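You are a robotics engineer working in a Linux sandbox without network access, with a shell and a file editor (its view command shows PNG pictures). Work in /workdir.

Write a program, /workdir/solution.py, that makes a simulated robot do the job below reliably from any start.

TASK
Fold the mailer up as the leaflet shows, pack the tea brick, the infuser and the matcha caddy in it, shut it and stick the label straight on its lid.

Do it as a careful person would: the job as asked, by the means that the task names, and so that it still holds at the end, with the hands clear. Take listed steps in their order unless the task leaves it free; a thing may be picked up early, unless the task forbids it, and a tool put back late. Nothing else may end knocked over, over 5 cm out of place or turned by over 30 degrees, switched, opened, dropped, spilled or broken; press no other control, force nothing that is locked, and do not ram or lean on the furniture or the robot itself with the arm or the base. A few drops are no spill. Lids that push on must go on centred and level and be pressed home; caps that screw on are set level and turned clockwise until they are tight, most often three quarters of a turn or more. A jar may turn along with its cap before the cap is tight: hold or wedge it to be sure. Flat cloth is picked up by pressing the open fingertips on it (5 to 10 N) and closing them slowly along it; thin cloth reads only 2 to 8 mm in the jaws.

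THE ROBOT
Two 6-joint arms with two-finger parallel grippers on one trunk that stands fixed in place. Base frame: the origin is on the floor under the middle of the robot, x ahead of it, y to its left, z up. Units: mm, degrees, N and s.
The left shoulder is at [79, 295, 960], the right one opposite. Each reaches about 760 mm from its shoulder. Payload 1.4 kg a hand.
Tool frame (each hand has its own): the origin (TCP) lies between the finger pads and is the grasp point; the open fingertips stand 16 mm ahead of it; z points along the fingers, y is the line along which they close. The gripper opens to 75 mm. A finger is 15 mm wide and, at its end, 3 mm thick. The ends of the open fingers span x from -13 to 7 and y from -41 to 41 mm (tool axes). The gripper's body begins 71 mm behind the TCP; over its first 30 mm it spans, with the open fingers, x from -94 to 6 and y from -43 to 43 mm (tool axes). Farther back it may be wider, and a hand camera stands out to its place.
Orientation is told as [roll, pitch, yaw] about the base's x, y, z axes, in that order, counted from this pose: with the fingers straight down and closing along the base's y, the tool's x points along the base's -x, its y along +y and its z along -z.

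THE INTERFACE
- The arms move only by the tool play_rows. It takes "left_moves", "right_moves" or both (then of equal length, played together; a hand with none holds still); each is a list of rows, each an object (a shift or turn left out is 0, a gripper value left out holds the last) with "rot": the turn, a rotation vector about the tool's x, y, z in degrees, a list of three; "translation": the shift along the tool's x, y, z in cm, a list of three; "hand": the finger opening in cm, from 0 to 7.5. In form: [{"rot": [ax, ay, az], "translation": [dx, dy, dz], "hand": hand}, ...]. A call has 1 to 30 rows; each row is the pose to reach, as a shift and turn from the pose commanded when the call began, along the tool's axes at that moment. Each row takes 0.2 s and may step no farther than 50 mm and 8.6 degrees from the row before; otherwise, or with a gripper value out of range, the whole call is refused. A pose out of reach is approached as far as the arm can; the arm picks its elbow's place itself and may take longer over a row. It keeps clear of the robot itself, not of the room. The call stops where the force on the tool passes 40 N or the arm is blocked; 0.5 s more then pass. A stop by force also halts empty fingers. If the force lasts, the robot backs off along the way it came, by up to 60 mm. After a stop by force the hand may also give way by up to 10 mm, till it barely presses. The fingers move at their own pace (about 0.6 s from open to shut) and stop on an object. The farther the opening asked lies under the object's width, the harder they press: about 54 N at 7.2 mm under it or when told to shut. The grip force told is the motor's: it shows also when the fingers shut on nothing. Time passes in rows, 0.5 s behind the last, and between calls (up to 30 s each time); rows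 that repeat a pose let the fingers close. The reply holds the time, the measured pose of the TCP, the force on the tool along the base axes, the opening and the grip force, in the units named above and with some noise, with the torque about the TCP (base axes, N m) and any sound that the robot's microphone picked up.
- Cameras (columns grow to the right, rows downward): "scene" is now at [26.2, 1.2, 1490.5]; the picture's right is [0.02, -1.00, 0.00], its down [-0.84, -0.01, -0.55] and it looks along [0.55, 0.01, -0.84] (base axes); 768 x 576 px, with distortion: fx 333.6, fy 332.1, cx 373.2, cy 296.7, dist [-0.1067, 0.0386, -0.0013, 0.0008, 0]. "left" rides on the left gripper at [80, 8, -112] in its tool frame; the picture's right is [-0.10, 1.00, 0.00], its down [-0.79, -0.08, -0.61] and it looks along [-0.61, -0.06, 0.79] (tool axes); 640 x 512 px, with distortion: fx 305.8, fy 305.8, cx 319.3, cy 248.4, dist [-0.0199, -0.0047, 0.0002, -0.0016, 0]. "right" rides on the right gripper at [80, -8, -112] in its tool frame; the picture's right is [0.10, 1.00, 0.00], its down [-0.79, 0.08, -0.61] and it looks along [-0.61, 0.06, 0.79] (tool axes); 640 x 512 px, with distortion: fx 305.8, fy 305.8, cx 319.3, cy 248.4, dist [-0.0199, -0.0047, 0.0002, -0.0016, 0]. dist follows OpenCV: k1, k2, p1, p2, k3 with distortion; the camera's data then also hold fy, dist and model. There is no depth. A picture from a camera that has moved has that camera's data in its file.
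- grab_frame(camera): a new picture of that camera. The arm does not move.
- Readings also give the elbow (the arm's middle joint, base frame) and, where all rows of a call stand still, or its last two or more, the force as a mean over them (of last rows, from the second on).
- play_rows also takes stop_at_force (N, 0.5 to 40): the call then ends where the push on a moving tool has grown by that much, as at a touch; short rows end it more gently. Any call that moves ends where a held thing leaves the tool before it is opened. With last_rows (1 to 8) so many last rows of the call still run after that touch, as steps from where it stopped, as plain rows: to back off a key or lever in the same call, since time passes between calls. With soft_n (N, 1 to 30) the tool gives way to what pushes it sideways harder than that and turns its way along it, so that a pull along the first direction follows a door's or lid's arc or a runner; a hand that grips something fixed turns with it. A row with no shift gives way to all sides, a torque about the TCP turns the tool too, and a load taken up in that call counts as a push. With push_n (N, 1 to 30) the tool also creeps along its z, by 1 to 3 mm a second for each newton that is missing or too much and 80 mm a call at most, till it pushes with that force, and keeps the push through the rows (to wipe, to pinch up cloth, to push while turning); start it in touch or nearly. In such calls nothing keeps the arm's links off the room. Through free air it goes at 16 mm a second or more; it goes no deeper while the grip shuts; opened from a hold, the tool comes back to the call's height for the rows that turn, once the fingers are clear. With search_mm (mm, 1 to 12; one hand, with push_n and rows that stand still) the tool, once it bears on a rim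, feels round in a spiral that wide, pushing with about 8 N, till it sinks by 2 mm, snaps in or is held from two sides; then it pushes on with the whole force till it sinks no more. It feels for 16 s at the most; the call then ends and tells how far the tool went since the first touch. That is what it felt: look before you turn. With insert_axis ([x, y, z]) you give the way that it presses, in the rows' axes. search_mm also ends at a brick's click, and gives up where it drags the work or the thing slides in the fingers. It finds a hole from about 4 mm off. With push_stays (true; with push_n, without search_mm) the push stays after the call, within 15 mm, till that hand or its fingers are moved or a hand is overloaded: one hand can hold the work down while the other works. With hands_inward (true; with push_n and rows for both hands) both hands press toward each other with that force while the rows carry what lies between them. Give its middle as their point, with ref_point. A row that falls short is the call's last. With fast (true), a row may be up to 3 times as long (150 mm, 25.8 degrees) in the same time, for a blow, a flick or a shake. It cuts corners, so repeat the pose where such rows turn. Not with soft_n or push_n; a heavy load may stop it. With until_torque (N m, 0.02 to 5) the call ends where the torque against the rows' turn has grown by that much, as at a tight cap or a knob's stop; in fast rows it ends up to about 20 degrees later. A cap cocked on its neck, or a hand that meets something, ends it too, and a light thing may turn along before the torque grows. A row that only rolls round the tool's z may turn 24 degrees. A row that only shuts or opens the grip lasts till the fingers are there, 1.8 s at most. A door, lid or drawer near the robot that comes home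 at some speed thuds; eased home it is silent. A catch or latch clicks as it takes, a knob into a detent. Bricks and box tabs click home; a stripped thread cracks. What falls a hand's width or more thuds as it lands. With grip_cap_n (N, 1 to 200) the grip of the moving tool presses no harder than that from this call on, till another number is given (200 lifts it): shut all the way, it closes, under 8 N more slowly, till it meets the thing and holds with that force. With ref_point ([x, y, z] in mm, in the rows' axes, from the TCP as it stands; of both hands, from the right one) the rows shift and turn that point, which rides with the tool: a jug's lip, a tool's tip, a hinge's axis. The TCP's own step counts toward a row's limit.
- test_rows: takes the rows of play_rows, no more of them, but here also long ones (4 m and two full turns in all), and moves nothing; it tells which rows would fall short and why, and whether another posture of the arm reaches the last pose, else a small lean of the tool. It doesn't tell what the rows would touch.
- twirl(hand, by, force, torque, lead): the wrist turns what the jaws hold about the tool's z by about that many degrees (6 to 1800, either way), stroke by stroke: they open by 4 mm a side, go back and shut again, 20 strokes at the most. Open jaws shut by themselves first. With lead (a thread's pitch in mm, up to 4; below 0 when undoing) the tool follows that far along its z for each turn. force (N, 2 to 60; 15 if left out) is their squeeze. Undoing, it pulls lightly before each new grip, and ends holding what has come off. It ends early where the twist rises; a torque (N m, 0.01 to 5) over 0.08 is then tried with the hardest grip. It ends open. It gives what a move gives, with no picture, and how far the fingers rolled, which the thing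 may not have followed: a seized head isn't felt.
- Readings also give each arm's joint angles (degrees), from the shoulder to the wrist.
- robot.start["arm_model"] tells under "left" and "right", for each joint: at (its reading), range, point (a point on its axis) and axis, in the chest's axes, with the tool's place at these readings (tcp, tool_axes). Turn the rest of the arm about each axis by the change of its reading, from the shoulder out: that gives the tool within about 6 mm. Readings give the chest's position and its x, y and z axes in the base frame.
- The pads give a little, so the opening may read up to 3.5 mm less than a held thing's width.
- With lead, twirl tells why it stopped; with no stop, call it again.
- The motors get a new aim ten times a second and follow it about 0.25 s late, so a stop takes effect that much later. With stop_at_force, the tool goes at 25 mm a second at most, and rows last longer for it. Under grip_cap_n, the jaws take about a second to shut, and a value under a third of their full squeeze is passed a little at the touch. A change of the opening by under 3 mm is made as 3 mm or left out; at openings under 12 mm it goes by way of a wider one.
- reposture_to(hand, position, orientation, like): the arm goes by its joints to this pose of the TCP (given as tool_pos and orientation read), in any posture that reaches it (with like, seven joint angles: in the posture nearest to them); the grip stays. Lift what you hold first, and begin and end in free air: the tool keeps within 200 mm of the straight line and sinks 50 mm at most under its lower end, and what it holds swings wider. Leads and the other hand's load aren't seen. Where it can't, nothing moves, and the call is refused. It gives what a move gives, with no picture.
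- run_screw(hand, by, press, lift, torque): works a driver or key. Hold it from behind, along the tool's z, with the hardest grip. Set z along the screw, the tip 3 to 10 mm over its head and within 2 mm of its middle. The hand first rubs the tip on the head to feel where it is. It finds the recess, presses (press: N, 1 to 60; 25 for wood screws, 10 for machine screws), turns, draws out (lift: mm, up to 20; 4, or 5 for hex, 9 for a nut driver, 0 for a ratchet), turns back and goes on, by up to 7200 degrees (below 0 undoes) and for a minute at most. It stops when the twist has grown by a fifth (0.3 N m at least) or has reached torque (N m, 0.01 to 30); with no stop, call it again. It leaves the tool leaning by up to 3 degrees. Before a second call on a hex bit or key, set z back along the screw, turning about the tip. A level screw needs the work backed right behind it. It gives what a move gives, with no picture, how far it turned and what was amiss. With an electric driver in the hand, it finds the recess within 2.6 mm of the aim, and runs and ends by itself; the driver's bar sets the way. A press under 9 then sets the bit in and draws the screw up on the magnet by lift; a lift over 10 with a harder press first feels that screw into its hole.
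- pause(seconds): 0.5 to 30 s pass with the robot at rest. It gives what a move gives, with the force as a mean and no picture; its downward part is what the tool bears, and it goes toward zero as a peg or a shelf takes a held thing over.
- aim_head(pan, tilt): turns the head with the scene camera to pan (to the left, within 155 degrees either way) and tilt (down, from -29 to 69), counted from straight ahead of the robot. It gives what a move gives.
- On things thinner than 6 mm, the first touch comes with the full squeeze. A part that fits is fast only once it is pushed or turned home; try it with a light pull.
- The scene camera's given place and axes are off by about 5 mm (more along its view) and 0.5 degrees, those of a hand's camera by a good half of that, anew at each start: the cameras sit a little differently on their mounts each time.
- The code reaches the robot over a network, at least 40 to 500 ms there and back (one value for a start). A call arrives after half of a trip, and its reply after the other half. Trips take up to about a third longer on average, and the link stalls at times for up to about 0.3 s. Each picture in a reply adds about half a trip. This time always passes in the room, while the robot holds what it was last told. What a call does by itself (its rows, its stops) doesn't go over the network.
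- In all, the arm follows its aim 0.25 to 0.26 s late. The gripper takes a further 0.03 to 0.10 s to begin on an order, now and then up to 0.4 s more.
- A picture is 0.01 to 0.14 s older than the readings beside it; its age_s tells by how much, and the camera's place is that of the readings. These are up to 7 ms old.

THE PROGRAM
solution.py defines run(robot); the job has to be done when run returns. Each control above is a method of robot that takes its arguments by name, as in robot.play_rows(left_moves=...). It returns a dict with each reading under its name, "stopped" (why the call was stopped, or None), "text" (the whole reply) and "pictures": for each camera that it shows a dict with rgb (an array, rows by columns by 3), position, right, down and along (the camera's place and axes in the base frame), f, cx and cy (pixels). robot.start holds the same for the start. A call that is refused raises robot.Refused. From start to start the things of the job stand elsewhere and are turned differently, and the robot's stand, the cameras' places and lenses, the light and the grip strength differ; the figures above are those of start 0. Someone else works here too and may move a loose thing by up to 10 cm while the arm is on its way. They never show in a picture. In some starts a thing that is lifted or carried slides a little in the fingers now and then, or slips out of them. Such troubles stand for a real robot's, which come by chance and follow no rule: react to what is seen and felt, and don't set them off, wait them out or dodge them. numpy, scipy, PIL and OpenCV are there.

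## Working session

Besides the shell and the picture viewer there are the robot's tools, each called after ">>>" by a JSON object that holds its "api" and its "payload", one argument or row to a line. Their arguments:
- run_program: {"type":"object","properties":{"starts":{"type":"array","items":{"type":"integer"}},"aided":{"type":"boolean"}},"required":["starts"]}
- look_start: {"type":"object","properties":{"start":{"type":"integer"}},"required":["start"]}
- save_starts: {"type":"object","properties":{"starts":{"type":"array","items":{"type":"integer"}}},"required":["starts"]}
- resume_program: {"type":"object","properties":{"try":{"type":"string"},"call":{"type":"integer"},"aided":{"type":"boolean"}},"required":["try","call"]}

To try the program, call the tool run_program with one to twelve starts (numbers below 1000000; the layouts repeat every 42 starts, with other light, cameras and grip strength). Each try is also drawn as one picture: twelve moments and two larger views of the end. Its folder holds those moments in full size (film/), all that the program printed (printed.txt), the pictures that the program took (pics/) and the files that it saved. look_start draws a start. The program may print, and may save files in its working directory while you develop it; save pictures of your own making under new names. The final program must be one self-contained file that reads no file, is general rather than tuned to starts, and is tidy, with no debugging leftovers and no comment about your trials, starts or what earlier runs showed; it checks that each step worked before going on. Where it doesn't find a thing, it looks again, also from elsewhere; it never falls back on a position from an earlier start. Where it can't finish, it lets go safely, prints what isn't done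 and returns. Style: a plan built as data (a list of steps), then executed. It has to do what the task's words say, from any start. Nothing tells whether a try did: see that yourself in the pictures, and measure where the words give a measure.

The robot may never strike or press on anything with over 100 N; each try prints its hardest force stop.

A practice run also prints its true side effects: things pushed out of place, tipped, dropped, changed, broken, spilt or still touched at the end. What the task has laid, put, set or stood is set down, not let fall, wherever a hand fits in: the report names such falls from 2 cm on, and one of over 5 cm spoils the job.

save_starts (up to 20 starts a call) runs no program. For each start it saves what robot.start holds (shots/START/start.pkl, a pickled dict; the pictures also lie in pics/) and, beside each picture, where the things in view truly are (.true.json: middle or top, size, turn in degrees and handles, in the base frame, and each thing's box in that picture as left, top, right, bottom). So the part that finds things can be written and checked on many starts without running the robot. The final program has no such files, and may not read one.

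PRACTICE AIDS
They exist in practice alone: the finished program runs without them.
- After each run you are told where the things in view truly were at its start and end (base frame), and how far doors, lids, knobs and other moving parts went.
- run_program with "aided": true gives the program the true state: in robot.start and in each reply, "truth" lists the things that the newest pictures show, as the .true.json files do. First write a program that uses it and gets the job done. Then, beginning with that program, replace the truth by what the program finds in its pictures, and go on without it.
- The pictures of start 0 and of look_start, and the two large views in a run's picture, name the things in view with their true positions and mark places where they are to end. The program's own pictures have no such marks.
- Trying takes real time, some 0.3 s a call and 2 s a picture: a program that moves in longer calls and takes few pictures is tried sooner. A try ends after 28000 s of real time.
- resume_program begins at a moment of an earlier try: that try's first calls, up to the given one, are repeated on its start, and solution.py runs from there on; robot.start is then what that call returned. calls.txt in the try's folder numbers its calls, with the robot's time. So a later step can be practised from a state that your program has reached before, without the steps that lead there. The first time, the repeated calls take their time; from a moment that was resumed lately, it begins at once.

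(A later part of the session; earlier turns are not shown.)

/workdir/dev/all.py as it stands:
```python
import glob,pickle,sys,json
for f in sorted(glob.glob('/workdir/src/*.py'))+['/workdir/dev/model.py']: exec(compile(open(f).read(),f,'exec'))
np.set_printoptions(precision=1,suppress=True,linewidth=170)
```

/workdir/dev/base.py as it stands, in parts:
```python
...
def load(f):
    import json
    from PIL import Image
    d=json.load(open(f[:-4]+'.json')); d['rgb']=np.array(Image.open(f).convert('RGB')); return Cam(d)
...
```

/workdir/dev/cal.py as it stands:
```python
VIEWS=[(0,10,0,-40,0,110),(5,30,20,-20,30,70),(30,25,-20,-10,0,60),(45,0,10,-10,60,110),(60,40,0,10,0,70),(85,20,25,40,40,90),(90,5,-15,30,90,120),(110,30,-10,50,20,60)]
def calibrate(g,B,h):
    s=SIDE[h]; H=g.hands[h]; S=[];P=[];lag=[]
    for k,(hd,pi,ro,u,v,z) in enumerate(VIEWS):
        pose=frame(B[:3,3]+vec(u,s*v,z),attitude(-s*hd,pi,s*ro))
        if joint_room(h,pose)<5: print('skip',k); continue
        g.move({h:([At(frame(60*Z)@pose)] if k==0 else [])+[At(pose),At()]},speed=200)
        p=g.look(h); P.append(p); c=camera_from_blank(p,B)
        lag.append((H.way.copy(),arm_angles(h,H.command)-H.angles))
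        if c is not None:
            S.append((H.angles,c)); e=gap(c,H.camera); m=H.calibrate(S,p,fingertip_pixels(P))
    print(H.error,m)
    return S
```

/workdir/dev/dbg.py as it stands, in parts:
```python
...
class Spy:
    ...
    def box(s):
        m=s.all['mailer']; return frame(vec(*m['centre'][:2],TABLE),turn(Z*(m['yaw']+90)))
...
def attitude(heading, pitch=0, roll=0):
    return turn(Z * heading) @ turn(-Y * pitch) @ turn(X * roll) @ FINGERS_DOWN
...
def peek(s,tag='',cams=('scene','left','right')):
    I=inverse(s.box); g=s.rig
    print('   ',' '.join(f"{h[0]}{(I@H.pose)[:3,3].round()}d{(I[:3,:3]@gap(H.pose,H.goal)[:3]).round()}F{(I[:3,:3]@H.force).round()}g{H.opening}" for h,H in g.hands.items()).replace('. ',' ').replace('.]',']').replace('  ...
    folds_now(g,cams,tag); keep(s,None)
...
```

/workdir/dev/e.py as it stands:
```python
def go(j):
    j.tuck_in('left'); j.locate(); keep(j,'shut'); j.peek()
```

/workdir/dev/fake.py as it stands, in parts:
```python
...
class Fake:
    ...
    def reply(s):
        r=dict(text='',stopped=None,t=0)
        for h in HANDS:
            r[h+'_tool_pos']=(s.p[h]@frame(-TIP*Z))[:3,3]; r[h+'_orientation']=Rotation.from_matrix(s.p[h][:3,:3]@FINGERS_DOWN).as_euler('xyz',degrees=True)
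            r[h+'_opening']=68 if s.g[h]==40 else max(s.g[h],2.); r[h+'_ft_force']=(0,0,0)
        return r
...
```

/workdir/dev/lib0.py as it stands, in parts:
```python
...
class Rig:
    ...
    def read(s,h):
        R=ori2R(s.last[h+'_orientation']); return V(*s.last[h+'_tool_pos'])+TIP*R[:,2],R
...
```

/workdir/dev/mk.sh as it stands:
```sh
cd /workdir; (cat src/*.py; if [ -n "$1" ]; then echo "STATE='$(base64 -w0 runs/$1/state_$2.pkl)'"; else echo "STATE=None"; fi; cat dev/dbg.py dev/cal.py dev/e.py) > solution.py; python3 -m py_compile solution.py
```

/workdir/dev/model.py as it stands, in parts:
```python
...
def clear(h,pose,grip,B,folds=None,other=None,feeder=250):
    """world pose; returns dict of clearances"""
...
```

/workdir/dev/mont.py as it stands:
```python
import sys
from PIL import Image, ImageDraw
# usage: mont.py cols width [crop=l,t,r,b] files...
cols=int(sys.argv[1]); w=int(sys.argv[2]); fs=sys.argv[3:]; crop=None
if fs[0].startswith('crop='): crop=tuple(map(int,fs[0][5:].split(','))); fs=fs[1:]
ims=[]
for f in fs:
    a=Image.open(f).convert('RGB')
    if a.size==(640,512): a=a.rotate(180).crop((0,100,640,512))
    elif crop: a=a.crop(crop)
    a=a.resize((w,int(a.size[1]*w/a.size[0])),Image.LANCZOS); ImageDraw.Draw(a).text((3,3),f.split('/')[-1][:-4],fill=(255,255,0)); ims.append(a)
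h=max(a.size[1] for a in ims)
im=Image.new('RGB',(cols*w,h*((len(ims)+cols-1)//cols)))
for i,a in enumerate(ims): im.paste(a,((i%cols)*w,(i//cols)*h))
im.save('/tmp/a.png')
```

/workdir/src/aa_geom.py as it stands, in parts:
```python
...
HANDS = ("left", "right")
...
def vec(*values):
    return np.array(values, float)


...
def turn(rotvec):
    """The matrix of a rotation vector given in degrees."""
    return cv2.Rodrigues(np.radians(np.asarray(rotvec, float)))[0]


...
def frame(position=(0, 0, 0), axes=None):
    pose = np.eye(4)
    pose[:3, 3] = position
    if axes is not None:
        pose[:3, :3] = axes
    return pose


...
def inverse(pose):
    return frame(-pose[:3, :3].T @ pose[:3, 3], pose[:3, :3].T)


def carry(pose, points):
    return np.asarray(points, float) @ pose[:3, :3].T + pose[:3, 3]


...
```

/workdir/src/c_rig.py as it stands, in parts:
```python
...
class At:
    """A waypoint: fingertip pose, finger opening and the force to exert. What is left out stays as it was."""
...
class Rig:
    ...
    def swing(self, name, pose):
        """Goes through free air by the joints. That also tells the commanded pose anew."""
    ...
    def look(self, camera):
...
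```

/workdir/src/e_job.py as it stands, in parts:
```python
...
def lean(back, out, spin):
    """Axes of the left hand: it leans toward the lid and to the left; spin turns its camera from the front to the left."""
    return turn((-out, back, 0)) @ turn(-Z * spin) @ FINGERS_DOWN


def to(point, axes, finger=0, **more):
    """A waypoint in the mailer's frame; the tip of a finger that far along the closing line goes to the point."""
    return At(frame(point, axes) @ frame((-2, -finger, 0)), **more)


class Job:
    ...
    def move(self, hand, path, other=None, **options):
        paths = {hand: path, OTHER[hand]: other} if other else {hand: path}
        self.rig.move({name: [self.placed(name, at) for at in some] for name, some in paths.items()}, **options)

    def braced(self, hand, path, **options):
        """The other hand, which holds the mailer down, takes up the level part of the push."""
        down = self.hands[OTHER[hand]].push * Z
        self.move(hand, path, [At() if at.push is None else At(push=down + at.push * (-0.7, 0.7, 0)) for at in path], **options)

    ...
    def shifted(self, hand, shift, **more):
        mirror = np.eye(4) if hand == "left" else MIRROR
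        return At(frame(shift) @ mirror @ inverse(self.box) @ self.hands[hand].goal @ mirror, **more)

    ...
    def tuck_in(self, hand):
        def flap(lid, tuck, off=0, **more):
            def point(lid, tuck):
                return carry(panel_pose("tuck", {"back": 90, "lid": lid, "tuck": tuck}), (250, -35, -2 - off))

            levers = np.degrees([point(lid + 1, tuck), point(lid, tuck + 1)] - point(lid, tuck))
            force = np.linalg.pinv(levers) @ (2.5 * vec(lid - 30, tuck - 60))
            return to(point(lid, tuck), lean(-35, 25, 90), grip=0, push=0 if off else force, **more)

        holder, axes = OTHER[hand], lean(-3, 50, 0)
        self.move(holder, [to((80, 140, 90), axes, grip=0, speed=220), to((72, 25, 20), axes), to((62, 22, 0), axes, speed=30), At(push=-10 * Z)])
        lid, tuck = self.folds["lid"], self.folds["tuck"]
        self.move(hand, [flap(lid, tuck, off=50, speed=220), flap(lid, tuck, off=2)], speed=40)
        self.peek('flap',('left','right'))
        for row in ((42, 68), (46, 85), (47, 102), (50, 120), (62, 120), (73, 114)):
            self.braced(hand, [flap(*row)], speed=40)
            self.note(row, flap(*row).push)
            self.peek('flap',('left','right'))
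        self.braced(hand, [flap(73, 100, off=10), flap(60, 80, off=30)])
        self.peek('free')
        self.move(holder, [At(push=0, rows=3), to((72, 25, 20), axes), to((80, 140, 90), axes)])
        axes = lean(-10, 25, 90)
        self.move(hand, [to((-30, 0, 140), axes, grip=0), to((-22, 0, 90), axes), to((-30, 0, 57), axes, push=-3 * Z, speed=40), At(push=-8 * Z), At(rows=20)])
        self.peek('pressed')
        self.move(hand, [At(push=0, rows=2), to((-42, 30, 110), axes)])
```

```bash
cd /workdir && sh dev/l
```

```text
== runs/066_start1
    l[-41 -36 145]d[-2 0 0]F[-1 -2 2]g0.0 r[ 65 -25 -3]d[ 1 -3 -3]F[-1 -2 12]g0.0
305 flap f=89 b=91 l=34 t=61 lbe=90 li=97 lw=85 ro=90 rt=81 ri=98 rw=85 (388, 32, 741, 2, 0)
      (42, 68) [ 0.4  0.  -0.5]
    l[-45 -37 133]d[ 3 -0 4]F[ 1 -2 4]g0.0 r[ 65 -25 -3]d[ 1 -3 -3]F[ 3 -1 12]g0.0
308 flap f=89 b=91 l=38 t=72 lbe=90 li=97 ro=90 rt=81 ri=98 rw=86 (388, 32, 741, 2, 0)
      (46, 85) [ 1.6  0.  -1.2]
    l[-46 -36 116]d[2 1 2]F[-2 2 5]g0.0 r[ 65 -25 -3]d[ 1 -3 -3]F[ 3 -1 13]g0.0
311 flap f=89 b=91 l=43 t=88 lbe=90 lo=90 li=97 lw=87 ro=90 rt=81 ri=98 rw=87 (388, 32, 741, 2, 0)
      (47, 102) [ 2.8  0.  -1.7]
    l[-42 -36 105]d[1 1 0]F[-3 -0 5]g0.0 r[ 65 -25 -3]d[ 1 -3 -3]F[ 4 -1 12]g0.0
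314 flap f=89 b=91 l=46 t=104 lt=82 li=97 lw=88 ro=90 rt=81 ri=98 rw=88 (388, 32, 741, 2, 0)
      (50, 120) [ 4.2  0.  -2.3]
    l[-34 -33 98]d[2 3 2]F[-4 -1 6]g0.0 r[ 64 -25 -3]d[-0 -3 -3]F[ 5 -1 12]g0.0
317 flap f=89 b=90 l=49 t=119 lt=82 li=97 lw=88 ro=90 rt=81 ri=98 rw=88 (390, 33, 741, 1, 0)
      (62, 120) [ 4.6  0.  -1.6]
    l[-30 -29 78]d[12 7 3]F[ 0 -1 3]g0.0 r[ 64 -25 -3]d[-0 -3 -3]F[ 6 -1 12]g0.0
320 flap f=89 b=91 l=32 t=66 lt=82 lw=85 ro=90 rt=81 ri=98 rw=85 (390, 33, 741, 0, 0)
      (73, 114) [ 4.2  0.  -1. ]
    l[-32 -31 62]d[15 6 6]F[1 1 2]g0.0 r[ 63 -25 -3]d[-1 -3 -3]F[ 2 -2 12]g0.0
323 flap f=89 b=91 l=32 t=66 lt=82 lw=85 ro=90 rt=81 ri=98 rw=85 (390, 33, 741, 0, 0)
    l[-83 -37 109]d[ 2 -0 1]F[ 1 1 -4]g0.0 r[ 65 -25 -3]d[ 1 -3 -3]F[-3 -1 12]g0.0
327 free f=89 b=91 l=32 t=66 lbe=90 lt=82 li=97 ro=90 rt=81 ri=98 rw=85 (386, 32, 741, 0, 0)
    l[-54 26 32]d[-24 28 -26]F[-1 1 1]g0.0 r[ 83 -140  91]d[1 0 1]F[-0 1 -2]g0.0
333 pressed f=90 b=90 l=30 t=77 lfe=90 lo=90 lt=82 li=97 lw=81 ro=90 rt=81 ri=98 rw=81 (413, 39, 741, -4, 0)
336 locate f=89 b=91 l=28 lfe=90 lo=90 lt=82 li=97 lw=80 ro=90 rt=81 rw=80 (418, 37, 741, -2, 0)
SAVED 336 shut t=559 real=112
    l[-50 283 145]d[-2 -1 -5]F[-5 -4 -3]g0.0 r[ -27 -337 151]d[-1 1 1]F[3 1 1]g0.0
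339  f=89 b=91 l=28 t=64 lfe=90 lo=90 lt=82 li=97 lw=80 ro=90 rt=81 rw=80 (418, 37, 741, -2, 0)
```

```bash
cd /workdir && python3 - <<'E'
s=open('src/e_job.py').read()
s=s.replace("(250, -35, -2 - off)","(242, -35, -1 - off)").replace("lean(-35, 25, 90), grip=0, push=0 if off","lean(-35, 25, 90), -15, grip=30, push=0 if off")
s=s.replace("((42, 68), (46, 85), (47, 102), (50, 120), (62, 120), (73, 114))","((42, 68), (47, 100), (50, 115), (58, 115), (66, 114), (75, 108))").replace("to((62, 22, 0), axes, speed=30), At(push=-10 * Z)","to((62, 22, 0), axes, speed=30), At(push=-12 * Z)")
open('src/e_job.py','w').write(s)
E
sh dev/mk.sh 061_start1 301
```

```text
(no output)
```

>>> {"api": "resume_program", "payload": {
  "try": "061_start1",
  "call": 301,
  "aided": true
}}

```text
start 1: the program ran to its end; ended at 546 s after 25 calls; force stops 0; side effects: to box lid is still touched; to box flap is still touched; picture: runs/067_start1/film.png
truly, at the start (base frame, mm): mailer middle [392.0, -33.0, 741.0], turned -89.0 degrees; tea brick middle [466.0, 345.0, 755.0], turned -75.0 degrees; mailer inside top [396.0, -33.0, 743.0], turned -89.0 degrees; infuser middle [546.0, 365.0, 757.0], turned -79.0 degrees; matcha caddy middle [386.0, 338.0, 757.0], turned -79.0 degrees; label middle [458.0, -340.0, 815.0], turned -92.0 degrees; label feeder middle [498.0, -341.0, 777.0], turned -92.0 degrees; mailer right inner wall middle [396.0, -215.0, 741.0], turned to 0.0 degrees (shut 90.0, open 0.0); mailer right wall top middle [395.0, -185.0, 741.0], turned to 0.0 degrees (shut 90.0, open 0.0); order tray middle [470.0, 349.0, 744.0], turned -79.0 degrees; mailer right front ear middle [313.0, -149.0, 741.0], turned to -0.0 degrees (shut 90.0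, open 0.0); mailer right outer wall middle [395.0, -154.0, 741.0], turned to -0.0 degrees (shut 90.0, open 0.0); mailer right back ear middle [476.0, -146.0, 741.0], turned to 0.0 degrees (shut 90.0, open 0.0); mailer front wall middle [309.0, -35.0, 741.0], turned to 0.0 degrees (shut 90.0, open 0.0)
truly, at the end (base frame, mm): mailer middle [356.0, 29.0, 741.0], turned -88.0 degrees; tea brick middle [367.0, -19.0, 752.0], turned 3.0 degrees; mailer inside top [360.0, 29.0, 743.0], turned -88.0 degrees; infuser middle [348.0, 26.0, 754.0], turned -179.0 degrees; matcha caddy middle [351.0, 83.0, 754.0], turned 123.0 degrees; label middle [458.0, -340.0, 815.0], turned -92.0 degrees; mailer tuck flap middle [316.0, 28.0, 854.0], turned to 90.8 degrees (shut 90.0, open 0.0); mailer back wall middle [410.0, 31.0, 769.0], turned to 91.1 degrees (shut 90.0, open 0.0); mailer lid middle [371.0, 29.0, 834.0], turned to 45.0 degrees (shut 90.0, open 0.0); mailer right lid wing middle [359.0, -54.0, 820.0], turned to 87.4 degrees (shut 90.0, open 0.0); mailer right wall top middle [358.0, -61.0, 797.0], turned to 81.3 degrees (shut 90.0, open 0.0); mailer front wall middle [300.0, 27.0, 769.0], turned to 89.5 degrees (shut 90.0, open 0.0); mailer right inner wall middle [358.0, -57.0, 771.0], turned to 97.9 degrees (shut 90.0, open 0.0); mailer right outer wall middle [358.0, -64.0, 769.0], turned to 89.5 degrees (shut 90.0, open 0.0); mailer left wall top middle [353.0, 119.0, 797.0], turned to 82.0 degrees (shut 90.0, open 0.0); label feeder middle [498.0, -341.0, 777.0], turned -92.0 degrees
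truly, parts that move: mailer right inner wall turns from 90 (shut) to 0 (open) degrees: 0 at the start, 0 to 97.9 on the way, 97.9 at the end; mailer right wall top turns from 90 (shut) to 0 (open) degrees: 0 at the start, 0 to 81.3 on the way, 81.3 at the end; mailer right front ear turns from 90 (shut) to 0 (open) degrees: -0 at the start, -0 to 89.5 on the way, 89.5 at the end; mailer right outer wall turns from 90 (shut) to 0 (open) degrees: -0 at the start, -0 to 89.5 on the way, 89.5 at the end; mailer right back ear turns from 90 (shut) to 0 (open) degrees: 0 at the start, 0 to 0 on the way, 0 at the end; mailer front wall turns from 90 (shut) to 0 (open) degrees: 0 at the start, 0 to 89.5 on the way, 89.5 at the end; mailer left lid wing turns from 90 (shut) to 0 (open) degrees: 85.3 at the start, 85.3 to 88 on the way, 87.4 at the end; mailer left wall top turns from 90 (shut) to 0 (open) degrees: 82 at the start, 82 to 82 on the way, 82 at the end
```

```bash
cd /workdir && sh dev/l
```

```text
== runs/067_start1
    l[-21 -35 154]d[-2 0 1]F[-0 -2 3]g29.9 r[ 65 -26 -3]d[ 1 -4 -4]F[ 3 -2 14]g0.0
305 flap f=89 b=91 l=34 t=63 lbe=90 li=97 rfe=90 ro=90 rt=81 ri=98 rw=85 (388, 32, 741, 2, 0)
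      (42, 68) [ 0.5  0.  -0.7]
    l[-25 -35 144]d[3 0 4]F[ 1 -0 5]g29.9 r[ 65 -26 -4]d[ 1 -3 -4]F[ 0 -1 14]g0.0
308 flap f=89 b=91 l=37 t=76 lbe=90 rfe=90 ro=90 rt=81 ri=98 rw=86 (388, 32, 741, 2, 0)
      (47, 100) [ 3.4  0.  -2.4]
    l[-25 -33 120]d[2 2 0]F[-3 0 6]g30.1 r[ 63 -25 -3]d[-1 -3 -3]F[ 5 -1 14]g0.0
311 flap f=89 b=90 l=46 t=102 lbe=90 lt=82 li=97 lw=87 ro=90 rt=81 ri=98 rw=87 (388, 32, 741, 2, 0)
      (50, 115) [ 5.  0. -3.]
    l[-22 -32 111]d[ 1 3 -1]F[-6 -0 6]g30.3 r[ 63 -25 -4]d[-1 -3 -4]F[ 5 -2 13]g0.0
314 flap f=89 b=90 l=50 t=116 lt=82 li=97 lw=88 ro=90 rt=81 ri=98 rw=88 (389, 32, 741, 1, 0)
      (58, 115) [ 5.3  0.  -2.5]
    l[-21 -31 105]d[8 4 6]F[-3 1 5]g30.3 r[ 63 -25 -4]d[-1 -3 -4]F[ 7 -1 13]g0.0
317 flap f=89 b=90 l=50 t=120 lt=82 li=97 lw=88 ro=90 rt=81 ri=98 rw=88 (389, 33, 741, 1, 0)
      (66, 114) [ 5.4 -0.  -1.9]
    l[-19 -31 96]d[14 4 11]F[-2 0 6]g30.3 r[ 62 -25 -4]d[-1 -3 -4]F[ 2 -2 13]g0.0
320 flap f=89 b=90 l=55 t=128 lt=82 li=97 lw=88 ro=90 rt=81 ri=98 rw=88 (389, 33, 741, 1, 0)
      (75, 108) [ 4.9 -0.  -1.2]
    l[-21 -31 85]d[17 4 15]F[-3 2 7]g30.8 r[ 63 -25 -4]d[-1 -3 -4]F[ 3 -1 14]g0.0
323 flap f=89 b=90 l=62 t=130 lt=82 li=97 lw=88 ro=90 rt=81 ri=98 rw=88 (389, 33, 741, 1, 0)
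   NOTE 324 ['stopped in row 4 (left hand): the held thing left the tool; the commanded pose is now the measured one']
Traceback (most recent call last):
  File "solution.py", line 683, in move
    self.rig.move({name: [self.placed(name, at) for at in some] for name, some in paths.items()}, **options)
    ~~~~~~~~~~~~~^^^^^^^^^^^^^^^^^^^^^^^^^^^^^^^^^^^^^^^^^^^^^^^^^^^^^^^^^^^^^^^^^^^^^^^^^^^^^^^^^^^^^^^^^^^
  File "solution.py", line 596, in move
    played, short = self.play({name: some[done:done + 30] for name, some in rows.items()}, options)
                    ~~~~~~~~~^^^^^^^^^^^^^^^^^^^^^^^^^^^^^^^^^^^^^^^^^^^^^^^^^^^^^^^^^^^^^^^^^^^^^^
  File "solution.py", line 621, in play
    raise Trouble(reply["stopped"])
<run_path>.Trouble: stopped in row 4 (left hand): the held thing left the tool; the commanded pose is now the measured one
```

```bash
cd /workdir && python3 - <<'E'
s=open('src/e_job.py').read()
s=s.replace("(2.5 * vec(lid - 30, tuck - 60))","(4 * (lid - 25), 2.2 * (tuck - 60))")
s=s.replace('''        for row in ((42, 68), (47, 100), (50, 115), (58, 115), (66, 114), (75, 108)):
            self.braced(hand, [flap(*row)], speed=40)
            self.note(row, flap(*row).push)
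''','''        for rows in (((42, 68), (47, 100), (52, 115)), ((62, 115),), ((75, 108),)):
            self.braced(hand, [flap(*row) for row in rows], speed=40)
            self.note(rows, flap(*rows[-1]).push)
''')
s=s.replace('''        self.braced(hand, [flap(73, 100, off=10), flap(60, 80, off=30)])
''','''        self.braced(hand, [At(push=0, rows=2)])
        self.move(hand, [At(grip=45)])
        self.move(hand, [self.shifted(hand, (-25, 15, 35))])
''')
open('src/e_job.py','w').write(s)
E
sh dev/mk.sh 061_start1 301
```

```text
(no output)
```

>>> {"api": "resume_program", "payload": {
  "try": "061_start1",
  "call": 301,
  "aided": true
}}

```text
start 1: the program ran to its end; ended at 558 s after 31 calls; force stops 0; side effects: none; picture: runs/068_start1/film.png
truly, at the start (base frame, mm): mailer middle [392.0, -33.0, 741.0], turned -89.0 degrees; tea brick middle [466.0, 345.0, 755.0], turned -75.0 degrees; mailer inside top [396.0, -33.0, 743.0], turned -89.0 degrees; infuser middle [546.0, 365.0, 757.0], turned -79.0 degrees; matcha caddy middle [386.0, 338.0, 757.0], turned -79.0 degrees; label middle [458.0, -340.0, 815.0], turned -92.0 degrees; label feeder middle [498.0, -341.0, 777.0], turned -92.0 degrees; mailer right inner wall middle [396.0, -215.0, 741.0], turned to 0.0 degrees (shut 90.0, open 0.0); mailer right wall top middle [395.0, -185.0, 741.0], turned to 0.0 degrees (shut 90.0, open 0.0); order tray middle [470.0, 349.0, 744.0], turned -79.0 degrees; mailer right front ear middle [313.0, -149.0, 741.0], turned to -0.0 degrees (shut 90.0, open 0.0); mailer right outer wall middle [395.0, -154.0, 741.0], turned to -0.0 degrees (shut 90.0, open 0.0); mailer right back ear middle [476.0, -146.0, 741.0], turned to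 0.0 degrees (shut 90.0, open 0.0); mailer front wall middle [309.0, -35.0, 741.0], turned to 0.0 degrees (shut 90.0, open 0.0)
truly, at the end (base frame, mm): mailer middle [389.0, 32.0, 741.0], turned -90.0 degrees; label middle [458.0, -340.0, 815.0], turned -92.0 degrees; label feeder middle [498.0, -341.0, 777.0], turned -92.0 degrees; order tray middle [470.0, 349.0, 744.0], turned -79.0 degrees; mailer left wall top middle [389.0, 123.0, 797.0], turned to 82.0 degrees (shut 90.0, open 0.0); mailer left outer wall middle [389.0, 126.0, 769.0], turned to 89.5 degrees (shut 90.0, open 0.0); mailer left inner wall middle [389.0, 119.0, 770.0], turned to 97.2 degrees (shut 90.0, open 0.0); mailer right wall top middle [390.0, -58.0, 797.0], turned to 81.3 degrees (shut 90.0, open 0.0); mailer right outer wall middle [390.0, -61.0, 769.0], turned to 89.6 degrees (shut 90.0, open 0.0); mailer right inner wall middle [390.0, -54.0, 771.0], turned to 97.9 degrees (shut 90.0, open 0.0); mailer lid middle [390.0, 32.0, 794.0], turned to 91.2 degrees (shut 90.0, open 0.0); mailer front wall middle [334.0, 32.0, 769.0], turned to 89.2 degrees (shut 90.0, open 0.0); mailer tuck flap middle [337.0, 32.0, 768.0], turned to 88.3 degrees (shut 90.0, open 0.0); mailer back wall middle [444.0, 33.0, 769.0], turned to 91.2 degrees (shut 90.0, open 0.0)
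truly, parts that move: mailer right inner wall turns from 90 (shut) to 0 (open) degrees: 0 at the start, 0 to 97.9 on the way, 97.9 at the end; mailer right wall top turns from 90 (shut) to 0 (open) degrees: 0 at the start, 0 to 81.3 on the way, 81.3 at the end; mailer right front ear turns from 90 (shut) to 0 (open) degrees: -0 at the start, -0 to 89.5 on the way, 89.5 at the end; mailer right outer wall turns from 90 (shut) to 0 (open) degrees: -0 at the start, -0 to 89.6 on the way, 89.6 at the end; mailer right back ear turns from 90 (shut) to 0 (open) degrees: 0 at the start, 0 to 0 on the way, 0 at the end; mailer front wall turns from 90 (shut) to 0 (open) degrees: 0 at the start, 0 to 89.4 on the way, 89.2 at the end; mailer left lid wing turns from 90 (shut) to 0 (open) degrees: 85.3 at the start, 85.3 to 88.9 on the way, 88.9 at the end; mailer left wall top turns from 90 (shut) to 0 (open) degrees: 82 at the start, 82 to 82 on the way, 82 at the end
```

```bash
cd /workdir && sh dev/l
```

```text
== runs/068_start1
    l[-21 -35 154]d[-2 -0 1]F[-1 -2 3]g30.1 r[ 65 -26 -3]d[ 1 -4 -4]F[ 3 -2 14]g0.0
305 flap f=89 b=91 l=34 t=63 lbe=90 li=97 rfe=90 ro=90 rt=81 ri=98 rw=85 (388, 32, 741, 2, 0)
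      ((42, 68), (47, 100), (52, 115)) [ 4.3  0.  -3.1]
    l[-26 -31 107]d[-1 3 -2]F[-4 -1 6]g30.3 r[ 63 -25 -3]d[-1 -3 -4]F[ 3 -2 13]g0.0
308 flap f=89 b=91 l=53 t=110 lbe=90 lt=82 li=97 lw=88 ro=90 rt=81 ri=98 rw=88 (390, 33, 741, 1, 0)
      ((62, 115),) [ 4.7  0.  -2.7]
    l[-28 -30 94]d[3 4 1]F[-3 1 7]g30.6 r[ 63 -25 -3]d[-1 -3 -4]F[ 6 -1 13]g0.0
311 flap f=89 b=89 l=59 t=114 lt=82 li=97 lw=88 ro=90 rt=81 ri=98 rw=88 (390, 33, 741, 1, 0)
      ((75, 108),) [ 4.3 -0.  -2. ]
    l[-33 -31 71]d[4 4 2]F[-5 1 7]g30.8 r[ 63 -26 -3]d[-1 -3 -4]F[ 4 0 14]g0.0
314 flap f=89 b=91 l=75 t=111 lt=82 li=97 lw=88 ro=90 rt=81 ri=98 rw=88 (390, 33, 741, 0, 0)
    l[-62 -18 106]d[0 2 2]F[ 3 -3 -2]g44.9 r[ 65 -25 -3]d[ 1 -3 -3]F[-0 -1 14]g0.0
320 free f=88 b=90 l=73 t=100 lt=82 ro=90 rt=81 ri=98 rw=88 (390, 33, 741, 0, 0)
    l[-32  0 55]d[-2 2 -3]F[ 1 0 11]g0.0 r[ 81 -140  91]d[-1 -0 0]F[-1 1 -2]g0.0
326 pressed f=89 b=91 l=91 t=88 lfe=90 lo=90 lt=82 li=97 lw=89 ro=90 rt=81 ri=98 rw=89 (389, 32, 741, 0, 0)
329 locate f=89 b=91 l=91 t=88 lfe=90 lo=90 lt=82 li=97 lw=89 ro=90 rt=81 ri=98 rw=89 (389, 32, 741, 0, 0)
SAVED 329 shut t=558 real=98
    l[-11 288 148]d[-2 -2 -2]F[-2 -1 -1]g0.0 r[ -7 -331 150]d[ 2 1 -0]F[3 0 0]g0.0
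332  f=89 b=91 l=91 t=88 lfe=90 lo=90 lt=82 li=97 lw=89 ro=90 rt=81 ri=98 rw=89 (389, 32, 741, 0, 0)
```

```bash
cd /workdir && cat > dev/e.py <<'E'
def go(j):
    g=j.rig; g.look('scene'); print({k:v for k,v in g.robot.all.items() if 'label' in k or k=='mailer lid'})
    for p,a in (((370,-340,850),attitude(0,50)),((440,-250,830),attitude(-75,60)),((450,-340,860),attitude(0,10)),((560,-30,900),attitude(25,95))):
        g.swing('right',frame(p,a)); g.look('right')
    print({k:v for k,v in g.robot.all.items() if 'leaf' in k or 'goal' in k})
E
sh dev/mk.sh 068_start1 329
```

```text
(no output)
```

>>> {"api": "resume_program", "payload": {
  "try": "068_start1",
  "call": 329,
  "aided": true
}}

```text
start 1: the program ran to its end; ended at 565 s after 9 calls; force stops 0; side effects: none; picture: runs/069_start1/film.png
truly, at the start (base frame, mm): mailer middle [392.0, -33.0, 741.0], turned -89.0 degrees; tea brick middle [466.0, 345.0, 755.0], turned -75.0 degrees; mailer inside top [396.0, -33.0, 743.0], turned -89.0 degrees; infuser middle [546.0, 365.0, 757.0], turned -79.0 degrees; matcha caddy middle [386.0, 338.0, 757.0], turned -79.0 degrees; label middle [458.0, -340.0, 815.0], turned -92.0 degrees; label feeder middle [498.0, -341.0, 777.0], turned -92.0 degrees; mailer right inner wall middle [396.0, -215.0, 741.0], turned to 0.0 degrees (shut 90.0, open 0.0); mailer right wall top middle [395.0, -185.0, 741.0], turned to 0.0 degrees (shut 90.0, open 0.0); order tray middle [470.0, 349.0, 744.0], turned -79.0 degrees; mailer right front ear middle [313.0, -149.0, 741.0], turned to -0.0 degrees (shut 90.0, open 0.0); mailer right outer wall middle [395.0, -154.0, 741.0], turned to -0.0 degrees (shut 90.0, open 0.0); mailer right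 back ear middle [476.0, -146.0, 741.0], turned to 0.0 degrees (shut 90.0, open 0.0); mailer front wall middle [309.0, -35.0, 741.0], turned to 0.0 degrees (shut 90.0, open 0.0)
truly, at the end (base frame, mm): mailer middle [389.0, 32.0, 741.0], turned -90.0 degrees; tea brick middle [401.0, -16.0, 752.0], turned 2.0 degrees; infuser middle [383.0, 30.0, 754.0], turned 180.0 degrees; matcha caddy middle [387.0, 86.0, 754.0], turned 122.0 degrees; label middle [458.0, -340.0, 815.0], turned -92.0 degrees; mailer back wall middle [444.0, 33.0, 769.0], turned to 91.2 degrees (shut 90.0, open 0.0); mailer right wall top middle [390.0, -58.0, 797.0], turned to 81.3 degrees (shut 90.0, open 0.0); order tray middle [470.0, 349.0, 744.0], turned -79.0 degrees; mailer right lid wing middle [390.0, -50.0, 774.0], turned to 88.9 degrees (shut 90.0, open 0.0); mailer lid middle [390.0, 32.0, 794.0], turned to 91.2 degrees (shut 90.0, open 0.0); mailer right inner wall middle [390.0, -54.0, 771.0], turned to 97.9 degrees (shut 90.0, open 0.0); mailer right outer wall middle [390.0, -61.0, 769.0], turned to 89.6 degrees (shut 90.0, open 0.0); mailer left wall top middle [389.0, 123.0, 797.0], turned to 82.0 degrees (shut 90.0, open 0.0); mailer left outer wall middle [389.0, 126.0, 769.0], turned to 89.5 degrees (shut 90.0, open 0.0); mailer left inner wall middle [389.0, 119.0, 770.0], turned to 97.2 degrees (shut 90.0, open 0.0); mailer left lid wing middle [389.0, 115.0, 774.0], turned to 88.9 degrees (shut 90.0, open 0.0)
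truly, parts that move: mailer right inner wall turns from 90 (shut) to 0 (open) degrees: 0 at the start, 0 to 97.9 on the way, 97.9 at the end; mailer right wall top turns from 90 (shut) to 0 (open) degrees: 0 at the start, 0 to 81.3 on the way, 81.3 at the end; mailer right front ear turns from 90 (shut) to 0 (open) degrees: -0 at the start, -0 to -0 on the way, -0 at the end; mailer right outer wall turns from 90 (shut) to 0 (open) degrees: -0 at the start, -0 to 89.6 on the way, 89.6 at the end; mailer right back ear turns from 90 (shut) to 0 (open) degrees: 0 at the start, 0 to 0 on the way, 0 at the end; mailer front wall turns from 90 (shut) to 0 (open) degrees: 0 at the start, 0 to 89.4 on the way, 89.2 at the end; mailer left lid wing turns from 90 (shut) to 0 (open) degrees: 85.3 at the start, 85.3 to 88.9 on the way, 88.9 at the end; mailer left wall top turns from 90 (shut) to 0 (open) degrees: 82 at the start, 82 to 82 on the way, 82 at the end
```

```bash
cd /workdir && sh dev/l; python3 dev/mont.py 2 700 $(ls runs/069_start1/pics/*right.png | tail -4); ls start0/pics shots/1/pics
```

```text
== runs/069_start1
{'label': {'name': 'label', 'centre': [458.0, -340.0, 815.0], 'size': [58.0, 86.0, 0.0], 'yaw': -92.0, 'tilt': 0, 'foot_top_z': [814.0, 816.0]}, 'label feeder': {'name': 'label feeder', 'centre': [498.0, -341.0, 777.0], 'size': [120.0, 118.0, 75.0], 'yaw': -92.0, 'tilt': 0, 'foot_top_z': [740.0, 815.0]}, 'mailer lid': {'name': 'mailer lid', 'centre': [390.0, 32.0, 794.0], 'moves': 'turns', 'axis': [0.0, -1.0, 0.0], 'pivot': [444.0, 33.0, 796.0], 'now': 91.2, 'shut_open': [90.0, 0.0]}}
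{'mailer leaflet': {'name': 'mailer leaflet', 'centre': [813.0, -35.0, 873.0], 'size': [420.0, 193.0, 265.0], 'yaw': -84.0, 'tilt': 0, 'foot_top_z': [740.0, 1005.0]}}
shots/1/pics:
000_left.json
000_left.png
000_left.true.json
000_right.json
000_right.png
000_right.true.json
000_scene.json
000_scene.png
000_scene.true.json

start0/pics:
000_left.json
000_left.png
000_right.json
000_right.png
000_scene.json
000_scene.png
```

View /tmp/a.png

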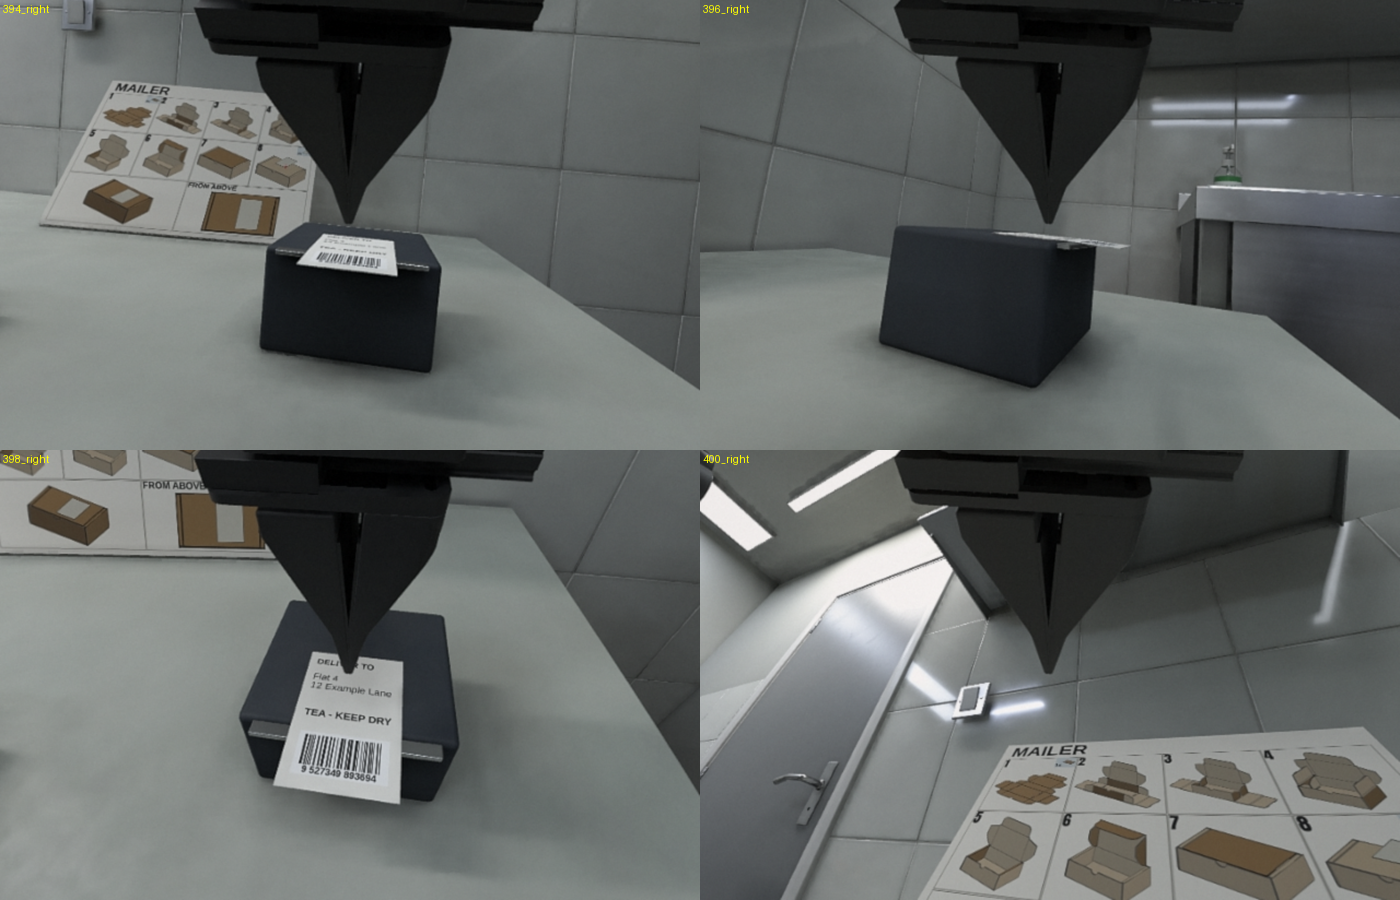

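```bash
cd /workdir && cat dev/room.py; cat > dev/t21.py <<'E'
exec(open('/workdir/dev/opt.py').read())
def things(s):
    return {t['name']:t for f in glob.glob(f'/workdir/shots/{s}/pics/*.true.json') for t in (lambda j:j if isinstance(j,list) else j['things'])(json.load(open(f)))}
def pinch(beta,sig,flip):
    ax=np.column_stack([flip*np.cross(Z,X),flip*Z,X])
    return frame((-33,0,0),turn(Y*beta)@turn(Z*sig)@ax)
def room(h,pose):
    o=clear(h,pose,30,np.eye(4)); o.pop('feeder'); o.pop('tray'); return min(o.values())
if __name__=='__main__':
  for s in range(20):
    T=things(s); t=T.get('label')
    if not t: print(s,'?',T['mailer']['centre']); continue
    L=frame(t['centre'],turn(Z*(t['yaw']+90))); print(s,t['centre'][:2],t['yaw']+90,end=' | ')
    for h in HANDS:
      for beta in (20,35,50,65):
        b=max(((min(room(h,L@pinch(beta,sg,f)),8)-abs(sg)/100),sg,f) for sg in range(-80,81,10) for f in (1,-1))
        print(f'{b[1]:4d}{"+-"[b[2]<0]}' if b[0]>3 else '   . ',end='')
      print(' |',end='')
    print()
E
python3 dev/t21.py
```

```text
exec(open('/workdir/dev/all.py').read())
def things(k):
    T={}
    for f in glob.glob(f'/workdir/shots/{k}/pics/*.true.json'): T.update({t['name']:t for t in json.load(open(f))['things']})
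    return T
def rect(t):
    a,b=t['size'][:2]; return carry(frame(t['centre'],turn(Z*t['yaw'])),[(a/2,b/2,0),(-a/2,b/2,0),(-a/2,-b/2,0),(a/2,-b/2,0)])[:,:2]
if __name__=='__main__':
  for k in range(20):
    T=things(k); m=T.get('mailer'); o=[]
    for n in ('order tray','label feeder'):
        if n in T: r=rect(T[n]); o.append(f"{n[-4:]} x{r[:,0].min():.0f}..{r[:,0].max():.0f} y{r[:,1].min():.0f}..{r[:,1].max():.0f} yaw{T[n]['yaw']+90:.0f}")
    rs=[np.float32(rect(T[n])) for n in ('order tray','label feeder') if n in T]
    P=along_edges([BLANK],8)[0]
    ok=[y for y in range(-200,201,5) if all(cv2.pointPolygonTest(r,(float(p[0]+410),float(p[1]+y)),True)<-5 for r in rs for p in P)]
    print(k,m and (m['centre'][:2],m['yaw']+90),' | '.join(o),'free',ok[:1],ok[-1:])
0 [472.0, -301.0] -39.0 |    0+   0+   0-   .  |   0-   0-   0-   0- |
1 [458.0, -340.0] -2.0 |  -40+ -50+ -50+ -60+ |  20+   0+   0+   0+ |
2 [522.0, -370.0] -8.0 |    .    .    .    .  |  10+   0+   0+   0+ |
3 [299.0, -394.0] 6.0 |    .    .    .  -60+ |  40+  30+  10+   0+ |
4 [450.0, -351.0] 32.0 |  -80- -80+ -80+ -80+ |   0+   0+   0+   0+ |
5 [368.0, -267.0] -36.0 |  -30-   0+   0+ -10+ | -20-   0-   0-   0- |
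6 [355.0, -217.0] -5.0 |  -70-   0+ -10+ -20+ |   .  -10-   0-   0+ |
7 [519.0, -245.0] -25.0 |    0+   0+ -10- -60+ |   0+   0-   0-   0- |
8 [457.0, -222.0] 16.0 |  -30+ -30+ -30+ -40+ |  20+   0+   0+   0+ |
9 [418.0, -314.0] -27.0 |    0- -10+ -20+ -50+ |   0-   0-   0-   0- |
10 [398.0, -332.0] 25.0 |  -80- -60+ -60+ -60+ |   0+   0+   0+   0+ |
11 [473.0, -270.0] 1.0 |  -20+ -30+ -30+ -40+ | -20-   0+   0+   0+ |
12 [388.0, -300.0] 4.0 |  -50- -30+ -40+ -40+ |  50+  20+   0+   0+ |
13 [423.0, -315.0] 18.0 |  -70- -50+ -50+ -50+ |  10+   0+   0+   0+ |
14 [357.0, -416.0] -4.0 |  -70- -70+ -70+ -70+ |  50+  10+   0+   0+ |
15 [409.0, -244.0] -20.0 |  -10-   0+ -10+ -20+ |   0-   0-   0-   0- |
16 [403.0, -376.0] 27.0 |  -80-   .  -80+ -80+ |   0+   0+   0+   0+ |
17 [407.0, -410.0] 8.0 |    .    .    .    .  |   0+   0+   0+   0+ |
18 [359.0, -304.0] 2.0 |  -80- -30+ -30+ -40+ |   .   20+  10+   0+ |
19 [376.0, -376.0] -27.0 |  -30- -30+ -40+ -70+ | -30- -10-   0-   0+ |
```

```bash
cd /workdir && cat >> dev/dbg.py <<'E'
def lab(j,tag,cams=('right',)):
    j.peek(tag,cams); t=j.rig.robot.all['label']; print('      label',t['centre'],carry(inverse(j.rig.robot.box()),t['centre']),t['size'],t['yaw']+90,t['tilt'],t['foot_top_z'],j.rig.reply['right_gripper_force'])
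E
cat > dev/e.py <<'E'
def go(j):
    g=j.rig; g.look('scene'); t=g.robot.all['label']; L=frame(t['centre'],turn(Z*(t['yaw']+90)))
    P=L@frame((-30,0,0),turn(Y*50)@np.column_stack([Y,Z,X]))@frame((-1,0,0))
    g.move({'right':[At(grip=40)]}); g.swing('right',P@frame(-60*Z)); g.move({'right':[At(P,speed=50)]}); lab(j,'at')
    g.move({'right':[At(grip=20,rows=2),At(grip=0,rows=4)]}); lab(j,'pinched')
    g.move({'right':[At(frame(L[:3,:3]@vec(5,0,25))@P,speed=30)]}); lab(j,'up')
    g.move({'right':[At(frame(L[:3,:3]@vec(15,0,55))@P,speed=30)]}); lab(j,'up')
    g.move({'right':[At(frame(L[:3,:3]@vec(25,0,110))@P,speed=40)]}); lab(j,'up')
    g.move({'right':[At(rows=10)]}); lab(j,'wait')
E
sh dev/mk.sh 068_start1 329
```

```text
(no output)
```

>>> {"api": "resume_program", "payload": {
  "try": "068_start1",
  "call": 329,
  "aided": true
}}

```text
start 1: the program ran to its end; ended at 575 s after 15 calls; force stops 0; side effects: to label is still touched; picture: runs/070_start1/film.png
truly, at the start (base frame, mm): mailer middle [392.0, -33.0, 741.0], turned -89.0 degrees; tea brick middle [466.0, 345.0, 755.0], turned -75.0 degrees; mailer inside top [396.0, -33.0, 743.0], turned -89.0 degrees; infuser middle [546.0, 365.0, 757.0], turned -79.0 degrees; matcha caddy middle [386.0, 338.0, 757.0], turned -79.0 degrees; label middle [458.0, -340.0, 815.0], turned -92.0 degrees; label feeder middle [498.0, -341.0, 777.0], turned -92.0 degrees; mailer right inner wall middle [396.0, -215.0, 741.0], turned to 0.0 degrees (shut 90.0, open 0.0); mailer right wall top middle [395.0, -185.0, 741.0], turned to 0.0 degrees (shut 90.0, open 0.0); order tray middle [470.0, 349.0, 744.0], turned -79.0 degrees; mailer right front ear middle [313.0, -149.0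, 741.0], turned to -0.0 degrees (shut 90.0, open 0.0); mailer right outer wall middle [395.0, -154.0, 741.0], turned to -0.0 degrees (shut 90.0, open 0.0); mailer right back ear middle [476.0, -146.0, 741.0], turned to 0.0 degrees (shut 90.0, open 0.0); mailer front wall middle [309.0, -35.0, 741.0], turned to 0.0 degrees (shut 90.0, open 0.0)
truly, at the end (base frame, mm): mailer middle [389.0, 32.0, 741.0], turned -90.0 degrees; label middle [474.0, -340.0, 899.0], turned -91.0 degrees; label feeder middle [498.0, -341.0, 777.0], turned -92.0 degrees; order tray middle [470.0, 349.0, 744.0], turned -79.0 degrees; mailer left wall top middle [389.0, 123.0, 797.0], turned to 82.0 degrees (shut 90.0, open 0.0); mailer left outer wall middle [389.0, 126.0, 769.0], turned to 89.5 degrees (shut 90.0, open 0.0); mailer left inner wall middle [389.0, 119.0, 770.0], turned to 97.2 degrees (shut 90.0, open 0.0); mailer lid middle [390.0, 32.0, 794.0], turned to 91.2 degrees (shut 90.0, open 0.0); mailer right wall top middle [390.0, -58.0, 797.0], turned to 81.3 degrees (shut 90.0, open 0.0); mailer front wall middle [334.0, 32.0, 769.0], turned to 89.2 degrees (shut 90.0, open 0.0); mailer tuck flap middle [337.0, 32.0, 768.0], turned to 88.3 degrees (shut 90.0, open 0.0); mailer back wall middle [444.0, 33.0, 769.0], turned to 91.2 degrees (shut 90.0, open 0.0); mailer right outer wall middle [390.0, -61.0, 769.0], turned to 89.6 degrees (shut 90.0, open 0.0); mailer right inner wall middle [390.0, -54.0, 771.0], turned to 97.9 degrees (shut 90.0, open 0.0)
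truly, parts that move: mailer right inner wall turns from 90 (shut) to 0 (open) degrees: 0 at the start, 0 to 97.9 on the way, 97.9 at the end; mailer right wall top turns from 90 (shut) to 0 (open) degrees: 0 at the start, 0 to 81.3 on the way, 81.3 at the end; mailer right front ear turns from 90 (shut) to 0 (open) degrees: -0 at the start, -0 to -0 on the way, -0 at the end; mailer right outer wall turns from 90 (shut) to 0 (open) degrees: -0 at the start, -0 to 89.6 on the way, 89.6 at the end; mailer right back ear turns from 90 (shut) to 0 (open) degrees: 0 at the start, 0 to 0 on the way, 0 at the end; mailer front wall turns from 90 (shut) to 0 (open) degrees: 0 at the start, 0 to 89.2 on the way, 89.2 at the end; mailer left wall top turns from 90 (shut) to 0 (open) degrees: 82 at the start, 82 to 82 on the way, 82 at the end; mailer left outer wall turns from 90 (shut) to 0 (open) degrees: 89.5 at the start, 89.5 to 89.5 on the way, 89.5 at the end
```

```bash
cd /workdir && sh dev/l; python3 dev/mont.py 3 500 $(ls runs/070_start1/pics/*right.png | tail -6)
```

```text
== runs/070_start1
    l[-11 289 148]d[-2 -1 -2]F[-3 -2 -0]g0.0 r[ 37 -373  73]d[-2 -1 -2]F[-3 0 2]g40.0
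334 at f=89 b=91 l=91 t=88 lo=90 lt=82 li=97 ro=90 rt=81 ri=98 (389, 32, 741, 0, 0)
      label [458.0, -340.0, 815.0] [  69. -372.   75.] [58.0, 86.0, 0.0] -2.0 0 [814.0, 816.0] 0.1
    l[-11 289 149]d[-2 -1 -1]F[-3 -1 -0]g0.0 r[ 49 -376  87]d[10 -4 12]F[-3 0 5]g0.3
336 pinched f=89 b=91 l=91 t=88 lo=90 lt=82 li=97 ro=90 rt=81 ri=98 (389, 32, 741, 0, 0)
      label [472.0, -342.0, 826.0] [  83. -374.   86.] [58.0, 86.0, 0.0] -1.0 0 [815.0, 836.0] 53.7
    l[-10 289 149]d[-1 -1 -1]F[-3 -0 -0]g0.0 r[ 45 -373 102]d[ 1 -1 2]F[-1 -1 -2]g0.3
338 up f=89 b=91 l=91 t=88 lo=90 lt=82 li=97 ro=90 rt=81 ri=98 (389, 32, 741, 0, 0)
      label [467.0, -340.0, 833.0] [  78. -372.   93.] [58.0, 86.0, 0.0] -2.0 22 [815.0, 850.0] 53.6
    l[-10 289 149]d[-1 -1 -1]F[-2 -1 -1]g0.0 r[ 54 -374 131]d[ 0 -1 1]F[-2 0 -3]g0.3
340 up f=89 b=91 l=91 t=88 lo=90 lt=82 li=97 ro=90 rt=81 ri=98 (389, 32, 741, 0, 0)
      label [468.0, -340.0, 847.0] [  79. -372.  107.] [58.0, 86.0, 0.0] -2.0 49 [815.0, 879.0] 53.9
    l[-10 289 149]d[-1 -1 -1]F[-3 -1 -2]g0.0 r[ 63 -374 185]d[-0 -1 -0]F[-2 0 -3]g0.3
342 up f=89 b=91 l=91 t=88 lo=90 lt=82 li=97 ro=90 rt=81 ri=98 (389, 32, 741, 0, 0)
      label [474.0, -340.0, 898.0] [  85. -372.  158.] [58.0, 86.0, 0.0] -1.0 54 [864.0, 933.0] 53.8
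    l[-10 289 149]d[-1 -1 -1]F[-3 -1 -1]g0.0 r[ 64 -374 185]d[-0 -1 0]F[ 0 -0 -2]g0.3
344 wait f=89 b=91 l=91 t=88 lo=90 lt=82 li=97 ro=90 rt=81 ri=98 (389, 32, 741, 0, 0)
      label [474.0, -340.0, 899.0] [  85. -372.  159.] [58.0, 86.0, 0.0] -1.0 54 [864.0, 933.0] 53.5
```

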